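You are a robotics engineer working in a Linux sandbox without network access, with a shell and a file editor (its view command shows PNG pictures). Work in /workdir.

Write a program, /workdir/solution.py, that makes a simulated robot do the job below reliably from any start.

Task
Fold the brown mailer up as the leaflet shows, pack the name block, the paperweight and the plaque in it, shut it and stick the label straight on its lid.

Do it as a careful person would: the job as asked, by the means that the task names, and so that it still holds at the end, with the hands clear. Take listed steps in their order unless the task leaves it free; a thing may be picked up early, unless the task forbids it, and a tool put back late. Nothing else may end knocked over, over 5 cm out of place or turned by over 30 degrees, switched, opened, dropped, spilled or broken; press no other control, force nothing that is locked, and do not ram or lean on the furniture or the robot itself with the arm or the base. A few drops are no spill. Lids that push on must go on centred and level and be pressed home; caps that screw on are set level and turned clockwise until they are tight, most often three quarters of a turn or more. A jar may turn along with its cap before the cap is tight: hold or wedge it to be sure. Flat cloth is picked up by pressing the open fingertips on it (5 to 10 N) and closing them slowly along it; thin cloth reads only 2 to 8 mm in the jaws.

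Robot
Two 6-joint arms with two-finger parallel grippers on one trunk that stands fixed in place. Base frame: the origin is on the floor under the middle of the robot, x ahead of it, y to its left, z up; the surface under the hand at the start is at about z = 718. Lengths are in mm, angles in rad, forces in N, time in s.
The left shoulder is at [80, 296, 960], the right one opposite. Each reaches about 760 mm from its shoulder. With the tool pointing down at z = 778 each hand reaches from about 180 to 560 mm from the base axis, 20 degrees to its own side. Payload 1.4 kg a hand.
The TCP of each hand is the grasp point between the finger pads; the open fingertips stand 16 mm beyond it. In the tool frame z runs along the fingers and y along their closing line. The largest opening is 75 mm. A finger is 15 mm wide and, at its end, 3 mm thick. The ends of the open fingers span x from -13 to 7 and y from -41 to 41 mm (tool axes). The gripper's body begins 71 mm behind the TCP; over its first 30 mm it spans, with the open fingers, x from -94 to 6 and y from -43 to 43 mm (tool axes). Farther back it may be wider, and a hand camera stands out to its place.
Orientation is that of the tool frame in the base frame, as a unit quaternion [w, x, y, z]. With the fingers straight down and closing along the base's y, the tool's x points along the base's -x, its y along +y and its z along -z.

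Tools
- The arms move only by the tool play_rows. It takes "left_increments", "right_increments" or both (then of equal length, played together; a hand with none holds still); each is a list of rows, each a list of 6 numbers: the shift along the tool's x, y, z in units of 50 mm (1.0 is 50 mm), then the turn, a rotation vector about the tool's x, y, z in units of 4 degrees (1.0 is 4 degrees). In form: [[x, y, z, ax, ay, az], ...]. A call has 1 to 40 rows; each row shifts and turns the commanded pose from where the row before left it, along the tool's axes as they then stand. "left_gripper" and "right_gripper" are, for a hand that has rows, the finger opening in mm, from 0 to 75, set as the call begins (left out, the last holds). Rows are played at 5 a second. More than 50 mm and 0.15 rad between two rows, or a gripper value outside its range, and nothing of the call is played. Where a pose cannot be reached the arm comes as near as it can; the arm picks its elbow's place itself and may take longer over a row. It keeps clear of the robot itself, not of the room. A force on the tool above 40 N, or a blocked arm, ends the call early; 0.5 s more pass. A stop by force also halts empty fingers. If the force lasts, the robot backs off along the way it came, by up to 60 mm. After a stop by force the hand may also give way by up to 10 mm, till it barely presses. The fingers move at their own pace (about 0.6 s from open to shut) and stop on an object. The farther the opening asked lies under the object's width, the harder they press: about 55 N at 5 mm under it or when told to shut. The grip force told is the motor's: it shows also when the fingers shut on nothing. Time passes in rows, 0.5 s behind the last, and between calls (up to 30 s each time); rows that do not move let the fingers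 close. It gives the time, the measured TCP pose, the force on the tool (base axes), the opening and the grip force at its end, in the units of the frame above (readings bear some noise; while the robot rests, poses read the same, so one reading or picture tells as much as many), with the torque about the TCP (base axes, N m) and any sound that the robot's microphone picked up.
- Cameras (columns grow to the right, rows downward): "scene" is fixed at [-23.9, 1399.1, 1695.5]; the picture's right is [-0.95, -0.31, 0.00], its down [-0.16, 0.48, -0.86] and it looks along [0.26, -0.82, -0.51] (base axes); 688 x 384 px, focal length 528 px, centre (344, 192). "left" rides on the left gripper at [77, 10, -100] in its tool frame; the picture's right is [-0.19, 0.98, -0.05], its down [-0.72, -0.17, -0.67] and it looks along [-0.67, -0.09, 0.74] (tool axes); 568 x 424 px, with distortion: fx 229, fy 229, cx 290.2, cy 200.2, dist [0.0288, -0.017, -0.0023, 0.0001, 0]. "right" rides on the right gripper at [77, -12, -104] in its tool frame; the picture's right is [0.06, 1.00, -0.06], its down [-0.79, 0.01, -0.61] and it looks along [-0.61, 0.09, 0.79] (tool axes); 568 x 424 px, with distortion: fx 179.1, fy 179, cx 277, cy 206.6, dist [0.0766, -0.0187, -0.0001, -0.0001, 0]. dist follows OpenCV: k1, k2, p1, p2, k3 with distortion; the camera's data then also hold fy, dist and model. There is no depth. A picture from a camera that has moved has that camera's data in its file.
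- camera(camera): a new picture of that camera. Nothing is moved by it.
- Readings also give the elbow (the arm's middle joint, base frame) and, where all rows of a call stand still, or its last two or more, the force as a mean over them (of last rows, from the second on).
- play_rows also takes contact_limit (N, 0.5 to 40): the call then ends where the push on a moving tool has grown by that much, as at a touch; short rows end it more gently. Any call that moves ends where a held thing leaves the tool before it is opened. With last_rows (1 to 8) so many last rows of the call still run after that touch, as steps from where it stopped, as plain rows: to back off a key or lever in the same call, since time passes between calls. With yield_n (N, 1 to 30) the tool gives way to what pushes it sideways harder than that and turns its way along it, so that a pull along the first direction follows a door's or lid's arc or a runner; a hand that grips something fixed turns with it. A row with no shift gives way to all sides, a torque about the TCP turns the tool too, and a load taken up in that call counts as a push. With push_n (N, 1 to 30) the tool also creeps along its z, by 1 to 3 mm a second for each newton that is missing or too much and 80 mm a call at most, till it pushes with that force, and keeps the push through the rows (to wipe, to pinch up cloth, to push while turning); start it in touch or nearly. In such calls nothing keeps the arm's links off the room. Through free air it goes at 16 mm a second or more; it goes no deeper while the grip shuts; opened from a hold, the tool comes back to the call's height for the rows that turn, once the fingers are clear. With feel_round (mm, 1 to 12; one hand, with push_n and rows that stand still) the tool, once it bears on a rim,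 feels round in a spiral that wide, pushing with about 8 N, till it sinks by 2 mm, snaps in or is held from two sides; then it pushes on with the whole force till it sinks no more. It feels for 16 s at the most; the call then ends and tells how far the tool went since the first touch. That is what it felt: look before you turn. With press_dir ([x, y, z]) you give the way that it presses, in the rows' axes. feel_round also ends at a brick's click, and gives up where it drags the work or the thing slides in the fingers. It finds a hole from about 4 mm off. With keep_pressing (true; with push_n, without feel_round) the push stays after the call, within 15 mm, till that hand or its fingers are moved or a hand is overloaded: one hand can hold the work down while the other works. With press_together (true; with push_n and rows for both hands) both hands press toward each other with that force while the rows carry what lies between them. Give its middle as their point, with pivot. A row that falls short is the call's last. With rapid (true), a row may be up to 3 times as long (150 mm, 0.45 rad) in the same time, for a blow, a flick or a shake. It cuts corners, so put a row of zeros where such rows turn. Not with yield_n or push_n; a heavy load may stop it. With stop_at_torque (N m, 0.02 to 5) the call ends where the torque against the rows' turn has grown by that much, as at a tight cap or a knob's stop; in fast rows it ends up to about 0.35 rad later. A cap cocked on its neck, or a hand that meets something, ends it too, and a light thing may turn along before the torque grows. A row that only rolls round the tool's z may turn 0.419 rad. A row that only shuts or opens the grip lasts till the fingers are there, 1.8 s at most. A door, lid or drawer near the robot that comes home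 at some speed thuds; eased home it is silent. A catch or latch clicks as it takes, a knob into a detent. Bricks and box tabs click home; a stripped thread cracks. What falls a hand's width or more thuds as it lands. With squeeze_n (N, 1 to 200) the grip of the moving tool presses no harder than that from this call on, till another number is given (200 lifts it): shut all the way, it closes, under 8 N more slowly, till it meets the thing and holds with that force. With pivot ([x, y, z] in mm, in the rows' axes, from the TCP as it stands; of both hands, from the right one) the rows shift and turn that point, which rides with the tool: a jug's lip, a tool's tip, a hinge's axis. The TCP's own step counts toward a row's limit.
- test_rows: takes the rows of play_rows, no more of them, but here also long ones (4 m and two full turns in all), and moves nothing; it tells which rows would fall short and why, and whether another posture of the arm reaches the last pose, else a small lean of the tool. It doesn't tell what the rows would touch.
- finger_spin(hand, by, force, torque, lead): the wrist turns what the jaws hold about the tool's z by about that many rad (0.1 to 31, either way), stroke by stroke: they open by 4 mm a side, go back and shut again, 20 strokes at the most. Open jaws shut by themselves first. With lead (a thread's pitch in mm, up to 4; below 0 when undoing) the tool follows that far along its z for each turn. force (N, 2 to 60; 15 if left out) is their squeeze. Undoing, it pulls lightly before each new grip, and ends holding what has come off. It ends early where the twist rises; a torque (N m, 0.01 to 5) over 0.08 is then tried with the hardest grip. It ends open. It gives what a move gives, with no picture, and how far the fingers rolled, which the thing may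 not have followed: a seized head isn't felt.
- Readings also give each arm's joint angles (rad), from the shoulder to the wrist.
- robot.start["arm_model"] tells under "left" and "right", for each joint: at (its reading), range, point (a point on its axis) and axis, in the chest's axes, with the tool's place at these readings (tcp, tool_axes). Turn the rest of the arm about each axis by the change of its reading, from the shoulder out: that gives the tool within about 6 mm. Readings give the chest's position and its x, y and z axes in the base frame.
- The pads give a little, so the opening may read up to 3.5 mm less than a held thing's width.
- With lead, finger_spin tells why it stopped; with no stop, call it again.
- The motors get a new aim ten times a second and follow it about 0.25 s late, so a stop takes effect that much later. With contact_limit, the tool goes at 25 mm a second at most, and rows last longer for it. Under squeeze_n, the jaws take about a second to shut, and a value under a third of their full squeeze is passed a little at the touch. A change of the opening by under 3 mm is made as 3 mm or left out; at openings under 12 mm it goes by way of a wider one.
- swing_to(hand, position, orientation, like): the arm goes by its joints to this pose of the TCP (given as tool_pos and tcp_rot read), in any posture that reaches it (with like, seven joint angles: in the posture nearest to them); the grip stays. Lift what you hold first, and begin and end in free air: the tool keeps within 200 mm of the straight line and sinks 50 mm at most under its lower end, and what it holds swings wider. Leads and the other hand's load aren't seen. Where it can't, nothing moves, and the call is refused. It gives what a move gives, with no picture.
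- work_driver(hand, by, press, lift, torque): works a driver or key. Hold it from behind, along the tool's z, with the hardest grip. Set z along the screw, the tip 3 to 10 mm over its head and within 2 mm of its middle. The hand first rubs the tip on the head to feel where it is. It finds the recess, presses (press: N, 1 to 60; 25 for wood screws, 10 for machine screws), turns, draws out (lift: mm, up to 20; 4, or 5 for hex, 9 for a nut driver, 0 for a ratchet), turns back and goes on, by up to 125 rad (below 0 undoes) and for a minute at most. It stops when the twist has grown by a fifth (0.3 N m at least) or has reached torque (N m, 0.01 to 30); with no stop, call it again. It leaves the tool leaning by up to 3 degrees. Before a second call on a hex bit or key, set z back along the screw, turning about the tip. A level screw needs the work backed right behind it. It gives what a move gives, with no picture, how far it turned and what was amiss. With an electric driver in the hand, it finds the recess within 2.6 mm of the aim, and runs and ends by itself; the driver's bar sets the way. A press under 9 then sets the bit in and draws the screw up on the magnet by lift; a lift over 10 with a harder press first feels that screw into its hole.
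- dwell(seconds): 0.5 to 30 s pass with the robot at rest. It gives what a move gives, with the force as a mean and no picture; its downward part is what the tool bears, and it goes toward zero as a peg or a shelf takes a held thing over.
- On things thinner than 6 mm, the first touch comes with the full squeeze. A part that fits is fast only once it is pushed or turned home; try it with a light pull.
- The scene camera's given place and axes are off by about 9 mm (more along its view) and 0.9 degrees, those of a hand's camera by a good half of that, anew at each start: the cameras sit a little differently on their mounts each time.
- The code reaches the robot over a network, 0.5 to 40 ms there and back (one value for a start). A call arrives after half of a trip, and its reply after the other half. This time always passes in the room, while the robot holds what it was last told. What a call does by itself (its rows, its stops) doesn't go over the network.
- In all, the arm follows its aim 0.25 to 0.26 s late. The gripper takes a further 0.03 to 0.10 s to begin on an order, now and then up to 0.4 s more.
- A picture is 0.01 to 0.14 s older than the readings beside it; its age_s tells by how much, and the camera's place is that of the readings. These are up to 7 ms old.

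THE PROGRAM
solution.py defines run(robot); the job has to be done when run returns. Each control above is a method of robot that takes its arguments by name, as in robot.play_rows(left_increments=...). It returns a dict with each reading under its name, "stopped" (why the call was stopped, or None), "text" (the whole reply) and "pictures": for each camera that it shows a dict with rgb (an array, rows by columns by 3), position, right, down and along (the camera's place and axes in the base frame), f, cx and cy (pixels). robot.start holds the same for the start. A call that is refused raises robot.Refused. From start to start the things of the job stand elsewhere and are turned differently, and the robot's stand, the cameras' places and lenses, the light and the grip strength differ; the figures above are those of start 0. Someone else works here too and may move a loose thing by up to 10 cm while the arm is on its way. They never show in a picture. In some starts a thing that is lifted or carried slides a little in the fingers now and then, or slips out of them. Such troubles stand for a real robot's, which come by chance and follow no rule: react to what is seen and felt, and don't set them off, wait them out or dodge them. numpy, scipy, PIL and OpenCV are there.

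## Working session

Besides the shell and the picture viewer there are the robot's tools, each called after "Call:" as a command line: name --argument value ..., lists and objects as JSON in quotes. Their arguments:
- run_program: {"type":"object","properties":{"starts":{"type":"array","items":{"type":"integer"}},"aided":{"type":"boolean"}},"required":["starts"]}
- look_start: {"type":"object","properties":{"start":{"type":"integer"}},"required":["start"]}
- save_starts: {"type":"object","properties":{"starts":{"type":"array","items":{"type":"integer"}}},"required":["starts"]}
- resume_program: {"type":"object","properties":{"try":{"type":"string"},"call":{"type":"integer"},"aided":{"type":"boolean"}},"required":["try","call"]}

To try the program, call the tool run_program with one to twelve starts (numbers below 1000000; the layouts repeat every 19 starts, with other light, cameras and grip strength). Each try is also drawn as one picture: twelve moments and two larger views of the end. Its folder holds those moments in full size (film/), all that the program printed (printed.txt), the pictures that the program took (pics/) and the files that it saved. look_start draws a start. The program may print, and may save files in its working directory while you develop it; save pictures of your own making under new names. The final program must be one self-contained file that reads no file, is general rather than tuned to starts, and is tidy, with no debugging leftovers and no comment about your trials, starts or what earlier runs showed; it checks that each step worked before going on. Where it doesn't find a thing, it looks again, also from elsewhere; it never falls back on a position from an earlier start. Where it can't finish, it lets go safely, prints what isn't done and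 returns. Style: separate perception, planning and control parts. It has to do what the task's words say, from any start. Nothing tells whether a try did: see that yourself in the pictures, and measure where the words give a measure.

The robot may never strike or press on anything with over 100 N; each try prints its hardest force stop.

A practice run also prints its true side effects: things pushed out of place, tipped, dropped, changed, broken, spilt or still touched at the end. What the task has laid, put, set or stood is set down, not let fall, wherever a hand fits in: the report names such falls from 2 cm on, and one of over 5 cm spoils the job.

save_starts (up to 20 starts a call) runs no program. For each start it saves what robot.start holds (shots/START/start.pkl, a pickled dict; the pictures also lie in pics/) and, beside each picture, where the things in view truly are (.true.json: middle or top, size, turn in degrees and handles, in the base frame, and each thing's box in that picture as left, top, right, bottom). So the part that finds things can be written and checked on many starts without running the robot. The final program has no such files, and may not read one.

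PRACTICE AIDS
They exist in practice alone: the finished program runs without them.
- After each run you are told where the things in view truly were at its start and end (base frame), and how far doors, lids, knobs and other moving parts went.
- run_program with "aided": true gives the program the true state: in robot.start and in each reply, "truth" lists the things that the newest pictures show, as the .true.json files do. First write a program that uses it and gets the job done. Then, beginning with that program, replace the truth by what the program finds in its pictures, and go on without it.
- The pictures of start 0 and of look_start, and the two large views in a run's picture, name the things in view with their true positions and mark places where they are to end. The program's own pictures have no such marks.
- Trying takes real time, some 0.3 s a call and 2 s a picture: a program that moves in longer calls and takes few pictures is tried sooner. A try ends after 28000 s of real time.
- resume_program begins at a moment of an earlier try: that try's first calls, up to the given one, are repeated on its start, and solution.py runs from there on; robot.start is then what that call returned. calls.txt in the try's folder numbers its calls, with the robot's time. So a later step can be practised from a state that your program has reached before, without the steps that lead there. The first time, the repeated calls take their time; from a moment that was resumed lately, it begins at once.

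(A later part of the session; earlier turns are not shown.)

```bash
cd /workdir && ls && wc -l dev/*.py && cat dev/base.py && cat solution.py
```

```text
crop.py
dev
mont.py
pics
runs
shots
show_true.py
solution.py
src
start0
v
  265 dev/acts.py
   93 dev/base.py
  122 dev/ctl.py
  115 dev/est.py
   73 dev/kin.py
    7 dev/layouts.py
   24 dev/maps.py
  114 dev/model.py
   17 dev/search.py
   31 dev/shape.py
  861 total
import numpy as np, cv2
from scipy.spatial.transform import Rotation as Rot
np.set_printoptions(precision=1,suppress=True,linewidth=200)
HANDS=('left','right')
def unit(v):
    v=np.asarray(v,float); return v/np.linalg.norm(v)
def frame(R=None,p=None):
    T=np.eye(4)
    if R is not None: T[:3,:3]=R
    if p is not None: T[:3,3]=p
    return T
def rot(v): return cv2.Rodrigues(np.asarray(v,float))[0]
def rotvec(R): return Rot.from_matrix(R).as_rotvec()
def inv(T): return frame(T[:3,:3].T,-T[:3,:3].T@T[:3,3])
def apply(T,p): return np.asarray(p,float)@T[:3,:3].T+T[:3,3]
def axes_zx(z,x):
    z=unit(z); x=np.asarray(x,float); x=unit(x-z*(x@z)); return np.column_stack([x,np.cross(z,x),z])
def read_pose(r,h):
    q=r[h+'_tcp_rot']; return frame(Rot.from_quat([q[1],q[2],q[3],q[0]]).as_matrix(),r[h+'_tool_pos'])
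def blend(A,B,s):
    return frame(A[:3,:3]@rot(s*rotvec(A[:3,:3].T@B[:3,:3])),A[:3,3]+s*(B[:3,3]-A[:3,3]))
def cam_pose(p): return frame(Rot.from_matrix(np.column_stack([p['right'],p['down'],p['along']])).as_matrix(),p['position'])
J=[0,1,3,4,5,6]
class Kin:
    def __init__(s,start,h):
        m=start['arm_model'][h]; c=np.array(start['chest position'])
        s.at=np.array(m['at'])[J]; s.rng=np.array(m['range'])[J]; s.pt=np.array(m['point'])[J]+c
        s.ax=np.array([unit(m['axis'][j]) for j in J])
        s.T0=frame(Rot.from_matrix(np.array(m['tool_axes']).T).as_matrix(),m['tcp']+c)
    def chain(s,q):
        R=np.eye(3); t=np.zeros(3); P=[];A=[]
        for i in range(6):
            P.append(R@s.pt[i]+t); A.append(R@s.ax[i])
            R=R@rot(s.ax[i]*(q[i]-s.at[i])); t=P[-1]-R@s.pt[i]
        return frame(R,t)@s.T0,np.array(P),np.array(A)
    def fk(s,q): return s.chain(q)[0]
    def ik(s,T,q=None,n=40):
        q=s.at.copy() if q is None else np.array(q)
        for _ in range(n):
            F,P,A=s.chain(q)
            e=np.r_[T[:3,3]-F[:3,3],200*rotvec(T[:3,:3]@F[:3,:3].T)]
            if e@e<0.01: break
            Jm=np.vstack([np.cross(A,F[:3,3]-P).T,200*A.T])
            d=np.linalg.solve(Jm.T@Jm+100*np.eye(6),Jm.T@e)
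            q=np.clip(q+d*min(1,0.5/np.abs(d).max()),s.rng[:,0],s.rng[:,1])
        return q,np.linalg.norm(e)
class Bot:
    def __init__(s,robot):
        s.robot=robot; s.r=robot.start
        s.cmd={h:read_pose(s.r,h) for h in HANDS}
    def pose(s,h): return read_pose(s.r,h)
    def go(s,left=None,right=None,step=25,turn=0.12,lg=None,rg=None,**kw):
        goals={h:(g if isinstance(g,list) else [g]) for h,g in zip(HANDS,(left,right)) if g is not None}
        n=max(len(g) for g in goals.values())
        path={h:[] for h in goals}; at={h:s.cmd[h] for h in goals}
        for i in range(n):
            to={h:g[min(i,len(g)-1)] for h,g in goals.items()}
            k=1
            for h in goals:
                D=inv(at[h])@to[h]
                k=max(k,int(np.ceil(np.linalg.norm(D[:3,3])/step)),int(np.ceil(np.linalg.norm(rotvec(D[:3,:3]))/turn)))
            for h in goals: path[h]+=[blend(at[h],to[h],(j+1)/k) for j in range(k)]
            at=to
        N=len(next(iter(path.values())))
        for a in range(0,N,40):
            args=dict(kw)
            for h in goals:
                rows=[]
                for T in path[h][a:a+40]:
                    D=inv(s.cmd[h])@T; s.cmd[h]=T
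                    rows.append([float(x) for x in np.r_[D[:3,3]/50,np.degrees(rotvec(D[:3,:3]))/4]])
                args[h+'_increments']=rows
            if lg is not None: args['left_gripper']=lg
            if rg is not None: args['right_gripper']=rg
            s.r=s.robot.play_rows(**args)
            if s.r['stopped']:
                print('STOP',s.r['stopped'])
                for h in goals: s.cmd[h]=s.pose(h)
                break
        return s.r
class View:
    def __init__(s,p,T=None):
        s.rgb=np.asarray(p['rgb']); s.T=cam_pose(p) if T is None else T
        s.K=np.array([[p['f'],0,p['cx']],[0,p.get('fy',p['f']),p['cy']],[0,0,1.]]); s.dist=np.array(p.get('dist',[0]*5),float)
    def project(s,P,T=None):
        c=apply(inv(s.T if T is None else T),P); z=np.maximum(c[...,2],1e-3); x=c[...,0]/z; y=c[...,1]/z
        r2=x*x+y*y; k1,k2,p1,p2,k3=s.dist; ok=(r2<4)
        r2=np.minimum(r2,4); g=1+r2*(k1+r2*(k2+r2*k3))
        u=s.K[0,0]*(x*g+2*p1*x*y+p2*(r2+2*x*x))+s.K[0,2]; v=s.K[1,1]*(y*g+p1*(r2+2*y*y)+2*p2*x*y)+s.K[1,2]
        return np.where(ok[...,None],np.stack([u,v],-1),-1e3)
    def sample(s,P,img=None):
        uv=s.project(P).astype(np.float32)
        return cv2.remap(s.rgb if img is None else img,uv[...,0],uv[...,1],cv2.INTER_CUBIC)
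import sys,time,re; sys.path.insert(0,'/workdir/dev')
from acts import *
def run(robot):
    c=Ctl(robot); rng=np.random.default_rng(int(abs(robot.start['right_tool_pos'][0])*10)); h='right'
    def test(Ts):
        at=c.cmd[h]; rows=[]
        for T in Ts:
            D=inv(at)@T; at=T; rows.append([float(x) for x in np.r_[D[:3,3]/50,np.degrees(rotvec(D[:3,:3]))/4]])
        return robot.test_rows(**{h+'_increments':rows})['text']
    BAR=[block(np.eye(4),[-90,-440,820],[140,440,890])]
    out=[]
    def probe(lo,hi,room,n):
        q0=joints(c.r,h); got=0
        while got<n:
            T=at(rng.uniform(lo,hi),ori(rng.uniform(-180,180),rng.uniform(0,75),rng.uniform(-180,180))); q,m=inverse(h,T)
            if m<.15 or not 50<room(q)<70: continue
            d=unit(rng.normal(size=3)); Ts=np.array([frame(p=d*s)@T for s in np.arange(0,104,4)]); Q,m=inverse(h,Ts)
            if m.min()<.08 or room(Q[-1])>-15: continue
            path=route(h,q0,q,room,45)
            if path is None or len(path)>5: continue
            P=np.vstack([np.linspace(a,b,14//(len(path)-1)+1)[1:] for a,b in zip(path,path[1:])])[:-1]
            try: t=test(list(forward(h,P)[0])+list(Ts))
            except robot.Refused as e: continue
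            out.append((Q,len(P),t,joints(c.r,'left'),c.r['left_finger_gap'],c.r['right_finger_gap'])); got+=1
    c.go(left=frame(DOWN,[330,450,930]),right=frame(DOWN,[370,-330,930]),lg=20,rg=20)
    def both(q): 
        b=balls(h,q,20); return np.minimum(apart(b,balls('left',joints(c.r,'left'),20)),clearance(*b,BAR)+0*q[...,0])
    if c.truth['brown mailer']['yaw']>0:
        probe([100,-350,730],[450,200,900],both,100); probe([0,-650,730],[300,-400,900],both,120)
    else:
        for R in (ori(90,0,180),ori(90,40,90),ori(180,30,180),ori(120,50,220),ori(170,55,100),ori(90,50,180)):
            c.go(left=at([400,50,830],R),hold=1); probe([250,-200,750],[500,100,950],lambda q:np.where(clearance(*balls(h,q,20),BAR)<30,100*0+49,apart(balls(h,q,20),balls('left',joints(c.r,'left'),20))),35)
    pickle.dump(out,open('probe.pkl','wb'))
```

```bash
cd /workdir && cat dev/model.py dev/est.py dev/ctl.py
```

```text
from base import *
from scipy.special import ndtr
HALF=1.5
def mirror(P): return [(-x,y) for x,y in P[::-1]]
def both(P): return list(P)+mirror(P)
def make_panels():
    # name: (parent, point on crease, outward direction, outline counter-clockwise)
    P={'floor':(None,None,None,both([(88,-53.5),(88,53.5)])),
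       'front':('floor',(0,-53.5),(0,-1),both([(4,-97),(8,-99.5),(10.5,-103.5),(11,-107.5),(85,-107.5),(85,-53.5)])),
       'back':('floor',(0,53.5),(0,1),both([(85,53.5),(85,108.5),(77,108.5)])),
       'lid':('back',(0,108.5),(0,1),both([(77,108.5),(77,204),(77,212),(72.5,212)])),
       'tuck':('lid',(0,212),(0,1),both([(72.5,212),(71.7,240),(69,249.7),(62.2,257),(52,260.5)]))}
    ear=[(85,56.5),(130,56.5),(133.5,59.5),(133.5,90.6),(109,104),(85,106)]
    side={'fear':('front',(85,-80),[(x,-y) for x,y in ear[::-1]]),
          'bear':('back',(85,80),ear),
          'wing':('lid',(77,160),[(77,110),(84,112),(96,119.3),(108,130.7),(122.3,154.5),(122.3,189),(77,205)]),
          'outer':('floor',(88,0),[(88,-54.5),(143,-54.5),(143,-50.5),(143,50.5),(143,54.5),(88,54.5)]),
          'top':('outer',(143,0),[(143,-50.5),(150,-50.5),(150,50.5),(143,50.5)]),
          'inner':('top',(150,0),[(150,-50.5),(202,-47.5),(202,-36),(204.5,-34),(204.5,-20),(202,-18),(202,18),(204.5,20),(204.5,34),(202,36),(202,47.5),(150,50.5)])}
    for n,(par,c,o) in side.items():
        for s,k in (('R',1),('L',-1)):
            P[n+s]=(par+s if par in side else par,(k*c[0],c[1]),(k,0),o if k>0 else mirror(o))
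    return P
PAN=make_panels(); NAMES=list(PAN)
SLOTS=[[(k*x,m*y) for x,y in [(78.5,16),(78.5,38),(83.5,38),(83.5,16)]][::k*m] for k in (1,-1) for m in (1,-1)]
def panel_frames(M,ang):
    F={}
    for n,(par,c,d,o) in PAN.items():
        if par is None: F[n]=M; continue
        a=ang.get(n,0)
        if a==0: F[n]=F[par]; continue
        R=rot(np.array([d[1],-d[0],0])*np.radians(a)); c=np.r_[c,0]
        F[n]=F[par]@frame(R,c-R@c)
    return F
def masks():
    out={}
    for n,v in PAN.items():
        m=np.zeros((800,880),np.uint8); cv2.fillPoly(m,[np.round((np.array(v[3])+[220,120])*2).astype(np.int32)],1); out[n]=m>0
    return out
MASK=masks()
def inside(n,p):
    i=np.clip(np.round((p[...,:2]+[220,120])*2),0,[879,799]).astype(int); return MASK[n][i[...,1],i[...,0]]
def edge_samples(step=5):
    E=[]
    for k,n in enumerate(NAMES):
        for o in [PAN[n][3]]+(SLOTS if n=='floor' else []):
            o=np.array(o,float)
            for a,b in zip(o,np.roll(o,-1,0)):
                L=np.linalg.norm(b-a)
                if L<7: continue
                t=(b-a)/L; nrm=np.array([t[1],-t[0]]); m=max(1,int((L-5)/step))
                for s in (np.arange(m)-(m-1)/2)*step+L/2:
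                    p=a+t*s
                    crease=any(inside(q,p+nrm*1.0) for q in NAMES if q!=n)
                    near=any(inside(q,p+nrm*d) for q in NAMES for d in (4,7))
                    E.append([k,p[0],p[1],nrm[0],nrm[1],crease,near])
    return np.array(E)
EDGES=edge_samples()
def measure(view,uv,nr,w,reach,sigma=1.0,half=4):
    """offset (px along nr) of the best edge, and its strength"""
    s=np.arange(-reach-half,reach+half+0.01,0.5); H=4*half+1
    g=(uv[:,None]+nr[:,None]*(s[None,:,None]+w[:,None,None]/2)).astype(np.float32)
    prof=cv2.remap(view.rgb,g[...,0],g[...,1],cv2.INTER_LINEAR).astype(np.float32)
    t=np.stack([-nr[:,1],nr[:,0]],-1)[:,None].astype(np.float32)
    for d in (-1,1): prof+=cv2.remap(view.rgb,(g+d*t)[...,0],(g+d*t)[...,1],cv2.INTER_LINEAR)
    prof/=3
    x=np.linspace(-half,half,H)[None]+w[:,None]/2
    face=ndtr(-x/sigma); out=ndtr((x-w[:,None])/sigma)
    B=np.stack([face+0.4*(1-face-out),out],-1)
    W=np.lib.stride_tricks.sliding_window_view(prof,H,1) # N,O,3,H
    coef=np.einsum('nkh,noch->nock',np.linalg.pinv(B),W)
    res=((W-np.einsum('nhk,nock->noch',B,coef))**2).mean((2,3))
    var=W.var(3).mean(2)
    a=np.maximum(coef[...,0],0)+8; b=np.maximum(coef[...,1],0)+8
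    ca=np.log(a[...,0]/a[...,2]); cb=np.log(b[...,0]/b[...,2])
    ok=(ca-cb>0.12)&(a[...,0]>60)&(b.mean(-1)>0.5*a.mean(-1))&(cb<0.4)&(cb>-0.4)
    sc=np.where(ok,(var+2)/(res+2+0.02*var),0)
    i=sc.argmax(1); N=np.arange(len(i)); j=np.clip(i,1,sc.shape[1]-2)
    q=(res+2)/(var+2); l,c,r=q[N,j-1],q[N,j],q[N,j+1]
    off=-reach+0.5*(j+np.clip(0.5*(l-r)/np.maximum(l-2*c+r,1e-9),-1,1))
    return off,np.where(i==j,sc[N,i],0)
def fit_flat(view,M,reaches=(20,12,6,3,3)):
    E=EDGES[(EDGES[:,5]==0)&(EDGES[:,6]==0)]
    P=apply(M,np.c_[E[:,1:3],np.full(len(E),HALF)]); Nn=np.c_[E[:,3:5],np.zeros(len(E))]@M[:3,:3].T; Z=M[:3,2]
    h,wd=view.rgb.shape[:2]
    for reach in reaches:
        uv=view.project(P); vis=(uv[:,0]>6)&(uv[:,0]<wd-7)&(uv[:,1]>6)&(uv[:,1]<h-7)
        if vis.sum()<30: return None
        p=P[vis];n=Nn[vis];uv=uv[vis]
        t=view.project(p+np.cross(Z,n))-uv; t/=np.linalg.norm(t,axis=1)[:,None]; nr=np.c_[t[:,1],-t[:,0]]
        sc=((view.project(p+n)-uv)*nr).sum(1); nr*=np.sign(sc)[:,None]
        w=np.maximum(((view.project(p-2*HALF*Z)-uv)*nr).sum(1),0)
        off,q=measure(view,uv,nr,w,reach); g=q>3
        if g.sum()<25: return None
        tgt=uv+nr*off[:,None]
        for it in range(8):
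            def f(x): return ((view.project(p[g],view.T@frame(rot(x[3:]/200),x[:3]))-tgt[g])*nr[g]).sum(1)
            r=f(np.zeros(6)); Jm=np.stack([(f(np.eye(6)[k]*.1)-r)/.1 for k in range(6)],1)
            c=max(0.5,reach*0.5*0.75**it); wt=1/(1+(r/c)**2)**2
            A=Jm.T@(wt[:,None]*Jm); x=-np.linalg.solve(A+0.01*np.eye(6),Jm.T@(wt*r))
            view.T=view.T@frame(rot(x[3:]/200),x[:3])
    return dict(n=int((abs(r)<1).sum()),vis=int(vis.sum()),rms=float(np.sqrt(np.mean(r[abs(r)<1]**2))),A=A,p=p[g],tgt=tgt[g],nr=nr[g],r=r,idx=np.where(vis)[0][g],mm=-r/abs(sc[g]),w=w[g])
def find_tip(view,gap,side):
    """view.T in the tool frame; returns the tip's pixel"""
    Y,Z=np.meshgrid(np.arange(-22,22,.25)+side*(gap/2+1),np.arange(-12,36,.25))
    P=np.dstack([0*Y+5,Y,Z]); g=cv2.GaussianBlur(view.sample(P).astype(np.float32).mean(-1),(0,0),1)
    dark=np.percentile(g[:40],5); back=cv2.morphologyEx(cv2.GaussianBlur(g,(0,0),3),cv2.MORPH_CLOSE,np.ones((1,101)))
    if np.percentile(back[60:],10)<dark+45: return None
    n,lab=cv2.connectedComponents((g<(dark+back)/2).astype(np.uint8))
    if not lab[20].any(): return None
    m=lab==np.bincount(lab[20][lab[20]>0]).argmax(); rows=np.where(m.sum(1)>=3)[0]; k=rows.max()
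    if k>len(g)-8 or not 8<m[k-12].sum()<36: return None
    ks=np.arange(k-20,k-3); c=[Y[0][m[i]].mean() for i in ks]
    return view.project(np.array([5,np.polyval(np.polyfit(ks,c,1),k),Z[k,0]]))
from model import *
DEG=np.pi/180
HINGES=NAMES[1:]
def chain_of(n):
    return [] if PAN[n][0] is None else [n]+chain_of(PAN[n][0])
UNDER=np.array([[h in chain_of(n) for h in HINGES] for n in NAMES])
# per arm: 6 joint offsets, 4 sag, 3 base shift, 3 base turn, 3 mount shift, 3 mount turn
ARM_MEAN=np.r_[np.zeros(6),.03,.15,.4,.6,np.zeros(12)]
ARM_SD=np.r_[.7,1,1,1.7,1.7,1.7,.05,.1,.2,.3,5,5,5,.8,1,.5,4.5,4.5,5.5,.6,.6,.6]
ARM={'left':slice(0,22),'right':slice(22,44)}
BOX=slice(44,50); ANG=slice(50,66); JIT=slice(66,72); NX=72
JIT_SD=np.r_[.35,.35,.35,.12,.12,.12]
TIP=np.array([5.1,1.7,15.7])
class Est:
    def __init__(s,start):
        s.kin={h:Kin(start,h) for h in HANDS}
        s.mount={h:inv(read_pose(start,h))@cam_pose(start['pictures'][h]) for h in HANDS}
        s.x=np.zeros(NX); sd=np.full(NX,1e-3)
        for h in HANDS: s.x[ARM[h]]=ARM_MEAN; sd[ARM[h]]=ARM_SD
        s.P=np.diag(sd**2)
    def forget(s,idx,val,sd):
        idx=np.arange(NX)[idx]
        if val is not None: s.x[idx]=val
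        s.P[idx,:]=0; s.P[:,idx]=0; s.P[idx,idx]=np.square(sd)
    def loosen(s,xy=5,yaw=3):
        s.P[BOX,BOX]+=np.diag(np.square([xy,xy,0,0,0,yaw]))
    def box(s,x=None):
        b=(s.x if x is None else x)[BOX]; return frame(rot(np.r_[b[3:5],0]*DEG)@rot([0,0,b[5]*DEG]),b[:3])
    def angles(s,x=None): return dict(zip(HINGES,(s.x if x is None else x)[ANG]))
    def twists(s,h,q):
        F,P,A=s.kin[h].chain(q); tcp=F[:3,3]
        pts=np.array([(P[1]+P[2])/2,(P[2]+P[3])/2,P[4],P[5],apply(F,[-44,0,-110])]); w=9.8e-3*np.array([1.3,1,.4,.35,.7])
        g=np.array([np.cross(w[j-1:]@(pts[j-1:]-P[j]),[0,0,-1])@A[j] for j in range(1,5)])
        Jm=np.c_[np.cross(A,tcp-P),A]*DEG; I=np.eye(3)
        return np.vstack([Jm,Jm[1:5]*g[:,None],np.c_[I,0*I],np.c_[np.cross(I,tcp-P[0]),I]*DEG])
    def tool(s,h,r,x=None):
        T=read_pose(r,h); e=(s.x if x is None else x)[ARM[h]][:16]@s.twists(h,np.array(r[h+'_joint angles'])[J])
        return frame(rot(e[3:])@T[:3,:3],T[:3,3]+e[:3])
    def to_reading(s,h,T,q):
        U=T
        for _ in range(2):
            q,err=s.kin[h].ik(U,q); e=s.x[ARM[h]][:16]@s.twists(h,q)
            U=frame(rot(-e[3:])@T[:3,:3],T[:3,3]-e[:3])
        return U,q,err
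    def cam_mount(s,h,x=None):
        m=(s.x if x is None else x)[ARM[h]][16:]; C=s.mount[h]
        return frame(rot(m[3:]*DEG)@C[:3,:3],C[:3,3]+m[:3])
    def camera(s,h,r,x=None):
        x=s.x if x is None else x; T=s.tool(h,r,x); j=x[JIT]
        return frame(rot(j[3:]*DEG)@T[:3,:3],T[:3,3]+j[:3])@s.cam_mount(h,x)
    def see_tips(s,h,r,pic):
        v=View(pic,s.cam_mount(h)); g=r[h+'_finger_gap']; n=0
        for k in (-1,1):
            v.T=s.cam_mount(h); uv=find_tip(v,g,k)
            if uv is None: continue
            p=np.array([TIP[0],k*(g/2+TIP[1]),TIP[2]]); x=s.x.copy()
            for _ in range(3):
                f=lambda x:v.project(p,s.cam_mount(h,x))
                H=np.zeros((2,NX))
                for i in range(ARM[h].start+16,ARM[h].stop): H[:,i]=(f(x+.1*np.eye(NX)[i])-f(x))/.1
                S=H@s.P@H.T+.5**2*np.eye(2); G=s.P@H.T@np.linalg.inv(S); e=uv-f(x)+H@(x-s.x)
                x=s.x+G@e
            if e@np.linalg.solve(S,e)<20: s.x=x; s.P=s.P-G@H@s.P; n+=1
        return n
    def edge_points(s,x,E,face):
        F=panel_frames(s.box(x),s.angles(x)); Fs=np.array([F[n] for n in NAMES])[E[:,0].astype(int)]
        P=np.einsum('nij,nj->ni',Fs[:,:3],np.c_[E[:,1:3],face*HALF,np.ones(len(E))])
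        return F,P,np.einsum('nij,nj->ni',Fs[:,:3,:2],E[:,3:5]),Fs[:,:3,2]
    def jacobian(s,h,r,x,F,P,k,g):
        T=s.tool(h,r,x); tcp=T[:3,3]; c=s.camera(h,r,x)[:3,3]
        H=np.zeros((len(P),NX)); tw=-np.c_[g,np.cross(P-tcp,g)]
        H[:,ARM[h]]=np.c_[tw@s.twists(h,np.array(r[h+'_joint angles'])[J]).T,-g@T[:3,:3],-np.cross(P-c,g)@T[:3,:3]*DEG]
        H[:,JIT]=tw*[1,1,1,DEG,DEG,DEG]
        H[:,BOX]=np.c_[g,np.cross(P-x[BOX][:3],g)*DEG]
        for i,n in enumerate(HINGES):
            _,c,d,_=PAN[n]
            H[:,ANG.start+i]=UNDER[k,i]*(np.cross(P-apply(F[n],[c[0],c[1],0]),g)@(F[n][:3,:3]@[d[1],-d[0],0]))*DEG
        return H
    def see_box(s,h,r,pic,reaches=(20,12,6,3,3),least=25):
        s.forget(JIT,0,JIT_SD); x=s.x.copy(); v=View(pic); hh,wd=v.rgb.shape[:2]; Pi=np.linalg.inv(s.P)
        E0=EDGES[EDGES[:,5]==0]
        for reach in reaches:
            v.T=s.camera(h,r,x); c=v.T[:3,3]
            F,P,N,Z=s.edge_points(x,E0,np.zeros(len(E0))); face=np.sign(((c-P)*Z).sum(1)); Z=Z*face[:,None]; P=P+HALF*Z
            uv=v.project(P); vis=(uv[:,0]>6)&(uv[:,0]<wd-7)&(uv[:,1]>6)&(uv[:,1]<hh-7)
            for d in (4,7):
                for n in NAMES:
                    I=inv(F[n]); a=apply(I,c); b=apply(I,P+d*N)-a; t=-a[2]/(b[:,2]+1e-9)
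                    vis&=~((t>0)&inside(n,a+b*t[:,None])&(E0[:,0]!=NAMES.index(n)))
            if vis.sum()<least: return 0
            E,P,N,Z,uv,face=E0[vis],P[vis],N[vis],Z[vis],uv[vis],face[vis]
            t=v.project(P+np.cross(Z,N))-uv; t/=np.linalg.norm(t,axis=1)[:,None]; nr=np.c_[t[:,1],-t[:,0]]
            nr*=np.sign(((v.project(P+N)-uv)*nr).sum(1))[:,None]
            w=np.maximum(((v.project(P-2*HALF*Z)-uv)*nr).sum(1),0)
            off,q=measure(v,uv,nr,w,reach); ok=q>3
            if ok.sum()<least: return 0
            tgt=(uv+nr*off[:,None])[ok]; E,nr,face=E[ok],nr[ok],face[ok]
            for it in range(6):
                v.T=s.camera(h,r,x); F,P,_,_=s.edge_points(x,E,face); uv=v.project(P)
                e=((uv-tgt)*nr).sum(1); g=np.stack([((v.project(P+.1*a)-uv)*nr).sum(1)/.1 for a in np.eye(3)],1)
                H=s.jacobian(h,r,x,F,P,E[:,0].astype(int),g)
                wt=1/(1+(e/max(.7,reach*.5*.7**it))**2)**2/.6**2
                A=Pi+H.T@(wt[:,None]*H)
                x=x-np.linalg.solve(A,H.T@(wt*e)+Pi@(x-s.x))
        n=int((abs(e)<1).sum()); s.last=(tgt,e)
        if n<least or n<.6*len(e): return 0
        s.x=x; s.P=np.linalg.inv(A)
        return n
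def draw(e,h,r,pic,k=2):
    v=View(pic,e.camera(h,r)); im=cv2.resize(v.rgb,None,fx=k,fy=k,interpolation=cv2.INTER_CUBIC)
    F=panel_frames(e.box(),e.angles())
    for n in NAMES:
        o=np.array(PAN[n][3],float); o=np.concatenate([np.linspace(a,b,max(2,int(np.linalg.norm(b-a)/4))) for a,b in zip(o,np.roll(o,-1,0))])
        for p in v.project(apply(F[n],np.c_[o,0*o[:,0]])): cv2.circle(im,tuple(np.round((p+.5)*k-.5).astype(int).tolist()),1,(0,0,255),-1)
    return im
import pickle,os
from kin import *
SHORT={'front wall':'front','back wall':'back','lid':'lid','tuck flap':'tuck'}
for a,b in (('left','L'),('right','R')):
    for u,w in {'front ear':'fear','back ear':'bear','lid wing':'wing','outer wall':'outer','wall top':'top','inner wall':'inner'}.items(): SHORT[a+' '+u]=w+b
END=np.array([1,0,16.]); GIVE=1/np.array([290,280,225,13.2,13.2,13.2])
DRAG=np.array([.002,.002,.002,.009,.009,.009])
def hand(p,z,x,at=END):
    R=axes_zx(z,x); return frame(R,np.asarray(p,float)-R@np.asarray(at,float))
class Ctl:
    def __init__(s,robot):
        s.robot=robot; s.r=robot.start; s.e=Est(robot.start); s.n=0; s.truth={}; s.pics=[]
        s.cmd={h:read_pose(s.r,h) for h in HANDS}; s.note(s.r); s.want={h:None for h in HANDS}
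    def __getstate__(s): return {k:v for k,v in s.__dict__.items() if k not in('robot','pics')}
    @staticmethod
    def load(robot,path):
        s=pickle.load(open('/workdir/runs/'+path+'.pkl','rb')); s.robot=robot; s.pics=[]; return s
    def mark(s,name): pickle.dump(s,open(name+'.pkl','wb')); print('MARK',name,s.n)
    def note(s,r):
        if 'truth' in r: s.truth={SHORT.get(t['name'][13:],t['name']):t for t in r['truth']}
    def call(s,name,**kw):
        s.n+=1; r=getattr(s.robot,name)(**kw); s.note(r)
        if 'clock' in r: s.r=r
        for l in r['text'].split('\n'):
            if not l.startswith(('clock','left_','right_','chest','taken','left joints','right joints')): print('   >',s.n,l[:230])
        return r
    def q(s,h): return np.array(s.r[h+'_joint angles'])[J]
    def pose(s,h): return s.e.tool(h,s.r)
    def aim(s,h):
        T=read_pose(s.r,h); U=s.pose(h); C=s.cmd[h]
        return frame(U[:3,:3]@T[:3,:3].T@C[:3,:3],C[:3,3]+U[:3,3]-T[:3,3])
    def shot(s,h):
        p=s.call('camera',camera=h)['pictures'][h]
        os.makedirs('obs',exist_ok=True); pickle.dump((h,s.r,p,s.e,s.truth),open('obs/%03d_%s.pkl'%(s.n,h),'wb'))
        return p
    def look(s,h,**kw): return s.e.see_box(h,s.r,s.shot(h),**kw)
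    def go(s,left=None,right=None,step=25,turn=0.12,lg=None,rg=None,hold=0,**kw):
        if not hasattr(s,'goal'): s.goal={h:(s.pose(h),np.zeros(3)) for h in HANDS}
        goals={h:[k if isinstance(k,tuple) else (k,np.zeros(3)) for k in (g if isinstance(g,list) else [g])] for h,g in zip(HANDS,(left,right)) if g is not None}
        for h,g in zip(HANDS,(lg,rg)):
            if g is not None and h not in goals: goals[h]=[s.goal[h]]
        n=max(len(g) for g in goals.values())
        path={h:[] for h in goals}; load={h:[] for h in goals}; at=dict(s.goal)
        for i in range(n+hold):
            to={h:g[min(i,len(g)-1)] for h,g in goals.items()}; k=1
            for h in goals:
                D=inv(at[h][0])@to[h][0]
                k=max(k,int(np.ceil(np.linalg.norm(D[:3,3])/step)),int(np.ceil(np.linalg.norm(rotvec(D[:3,:3]))/turn+np.linalg.norm(to[h][1]-at[h][1])/8)))
            for h in goals:
                path[h]+=[blend(at[h][0],to[h][0],(j+1)/k) for j in range(k)]
                load[h]+=[at[h][1]+(to[h][1]-at[h][1])*(j+1)/k for j in range(k)]
            at=to
        s.goal.update(at)
        gp={h:s.r[h+'_finger_gap'] if g is None else g for h,g in zip(HANDS,(lg,rg))}
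        N=len(next(iter(path.values()))); PP={h:path.get(h) or [s.pose(h)]*N for h in HANDS}
        d=[hands_gap(a,gp['left'],b,gp['right']) for a,b in zip(PP['left'],PP['right'])]
        if min(d)<10: print('   HANDS near',round(min(d)),np.argmin(d),N)
        for h in goals:
            q=s.q(h); worst=0
            for i,T in enumerate(path[h]):
                path[h][i],q,err=s.e.to_reading(h,T,q)
                if err>worst: worst,qw=err,q
                q0,drag=s.__dict__.setdefault('drag',{}).get(h,(q,0*q)); drag=np.clip(drag+1.5*(q-q0),-DRAG,DRAG); s.drag[h]=(q,drag)
                U,P,A=s.e.kin[h].chain(q); dq=GIVE*(np.cross(A,apply(U,END)-P)@load[h][i]/1000)+drag
                path[h][i]=path[h][i]@inv(U)@s.e.kin[h].fk(q+dq)
            if worst>2: print('   UNREACHABLE',h,round(worst,1),np.round(qw,2).tolist())
        N=len(next(iter(path.values())))
        for a in range(0,N,40):
            args=dict(kw)
            for h in goals:
                rows=[]
                for T in path[h][a:a+40]:
                    D=inv(s.cmd[h])@T; s.cmd[h]=T
                    rows.append([float(x) for x in np.r_[D[:3,3]/50,np.degrees(rotvec(D[:3,:3]))/4]])
                args[h+'_increments']=rows
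            if lg is not None: args['left_gripper']=lg
            if rg is not None: args['right_gripper']=rg
            r=s.call('play_rows',**args)
            if r['stopped'] or 'short' in r['text']:
                for h in goals: s.cmd[h]=read_pose(r,h); s.goal[h]=(s.pose(h),np.zeros(3))
                if 'held thing' in r['text']: return s.go(**{h:g[-1] for h,g in goals.items()},step=step,lg=lg,rg=rg,hold=hold,**kw)
                s.fails=getattr(s,'fails',0)+1; print('   apart',apart(*[balls(h,joints(r,h),r[h+'_finger_gap']) for h in HANDS]).round())
                if s.fails>3: raise RuntimeError('stopped')
                return False
        return True
    def true_box(s):
        m=s.truth['brown mailer']; return frame(rot([0,0,m['yaw']*DEG]),m['centre'])
    def say(s,tag,hs=HANDS,M=None):
        M=s.e.box() if M is None else M; I=inv(M); o=f'{s.n} {tag}:'
        for h in ([hs] if isinstance(hs,str) else hs):
            p=apply(I@s.pose(h),END); o+=f" {h[0]}{p} d{apply(I@s.goal[h][0],END)-p} F{(I[:3,:3]@s.r[h+'_ft_force']).round(0)} g{s.r[h+'_finger_gap']:.0f}"
        m=s.truth.get('brown mailer')
        if m: o+=f" box{apply(I,m['centre']).round(0)} {m['yaw']:.0f} t{m['tilt']}"
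        last=s.__dict__.setdefault('said',{})
        for k in NAMES:
            v=s.truth.get(k,{}).get('now')
            if v is not None and abs(v-last.get(k,0))>=1.5: o+=f' {k}={v:.0f}'; last[k]=v
        print(' '.join(o.replace('. ',' ').replace('.]',']').split()).replace('[ ','[').replace(' ]',']'))
DOWN=axes_zx([0,0,-1],[-1,0,0])
def calibrate_aided(c):
    st=c.robot.start; m=c.truth['brown mailer']; e=c.e
    e.forget(BOX,m['centre']+[0,0,m['yaw']],[.5,.5,.3,.01,.01,.3])
    for h in HANDS: print(e.see_tips(h,st,st['pictures'][h]),e.see_box(h,st,st['pictures'][h]))
    M=e.box(); ctr=M[:3,3]
    for dx,dy,dz,tx,ty,rz in [(0,130,130,0,0,.6),(60,140,90,-.5,-.2,-.5),(40,110,100,-.3,-.6,.2),(-20,150,70,-.6,.1,0),(100,120,70,-.2,-.2,-.9)]:
        g={h:frame(rot([k*tx,ty,0])@rot([0,0,k*rz])@DOWN,ctr+[dx,k*dy,dz]) for h,k in zip(HANDS,(1,-1))}
        c.go(**g,hold=1); print([c.look(h) for h in HANDS])
def about(p,axis,deg):
    R=rot(unit(axis)*deg*DEG); return frame(R,np.asarray(p)-R@p)

def sync(c,show=False):
    """aided: take the mailer's state from the truth"""
    m=c.truth.get('brown mailer')
    if m: c.e.x[44:46]=m['centre'][:2]; c.e.x[49]=m['yaw']
    for i,n in enumerate(HINGES):
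        if n in c.truth: c.e.x[ANG.start+i]=c.truth[n]['now']
    return c.e.box()
def lean(az,a):
    """tool z when the wrist leans by a toward azimuth az"""
    return [-np.sin(a*DEG)*np.cos(az*DEG),-np.sin(a*DEG)*np.sin(az*DEG),-np.cos(a*DEG)]
def dirn(az): return np.array([np.cos(az*DEG),np.sin(az*DEG),0])
def up(T,z): return frame(p=[0,0,z])@T
```

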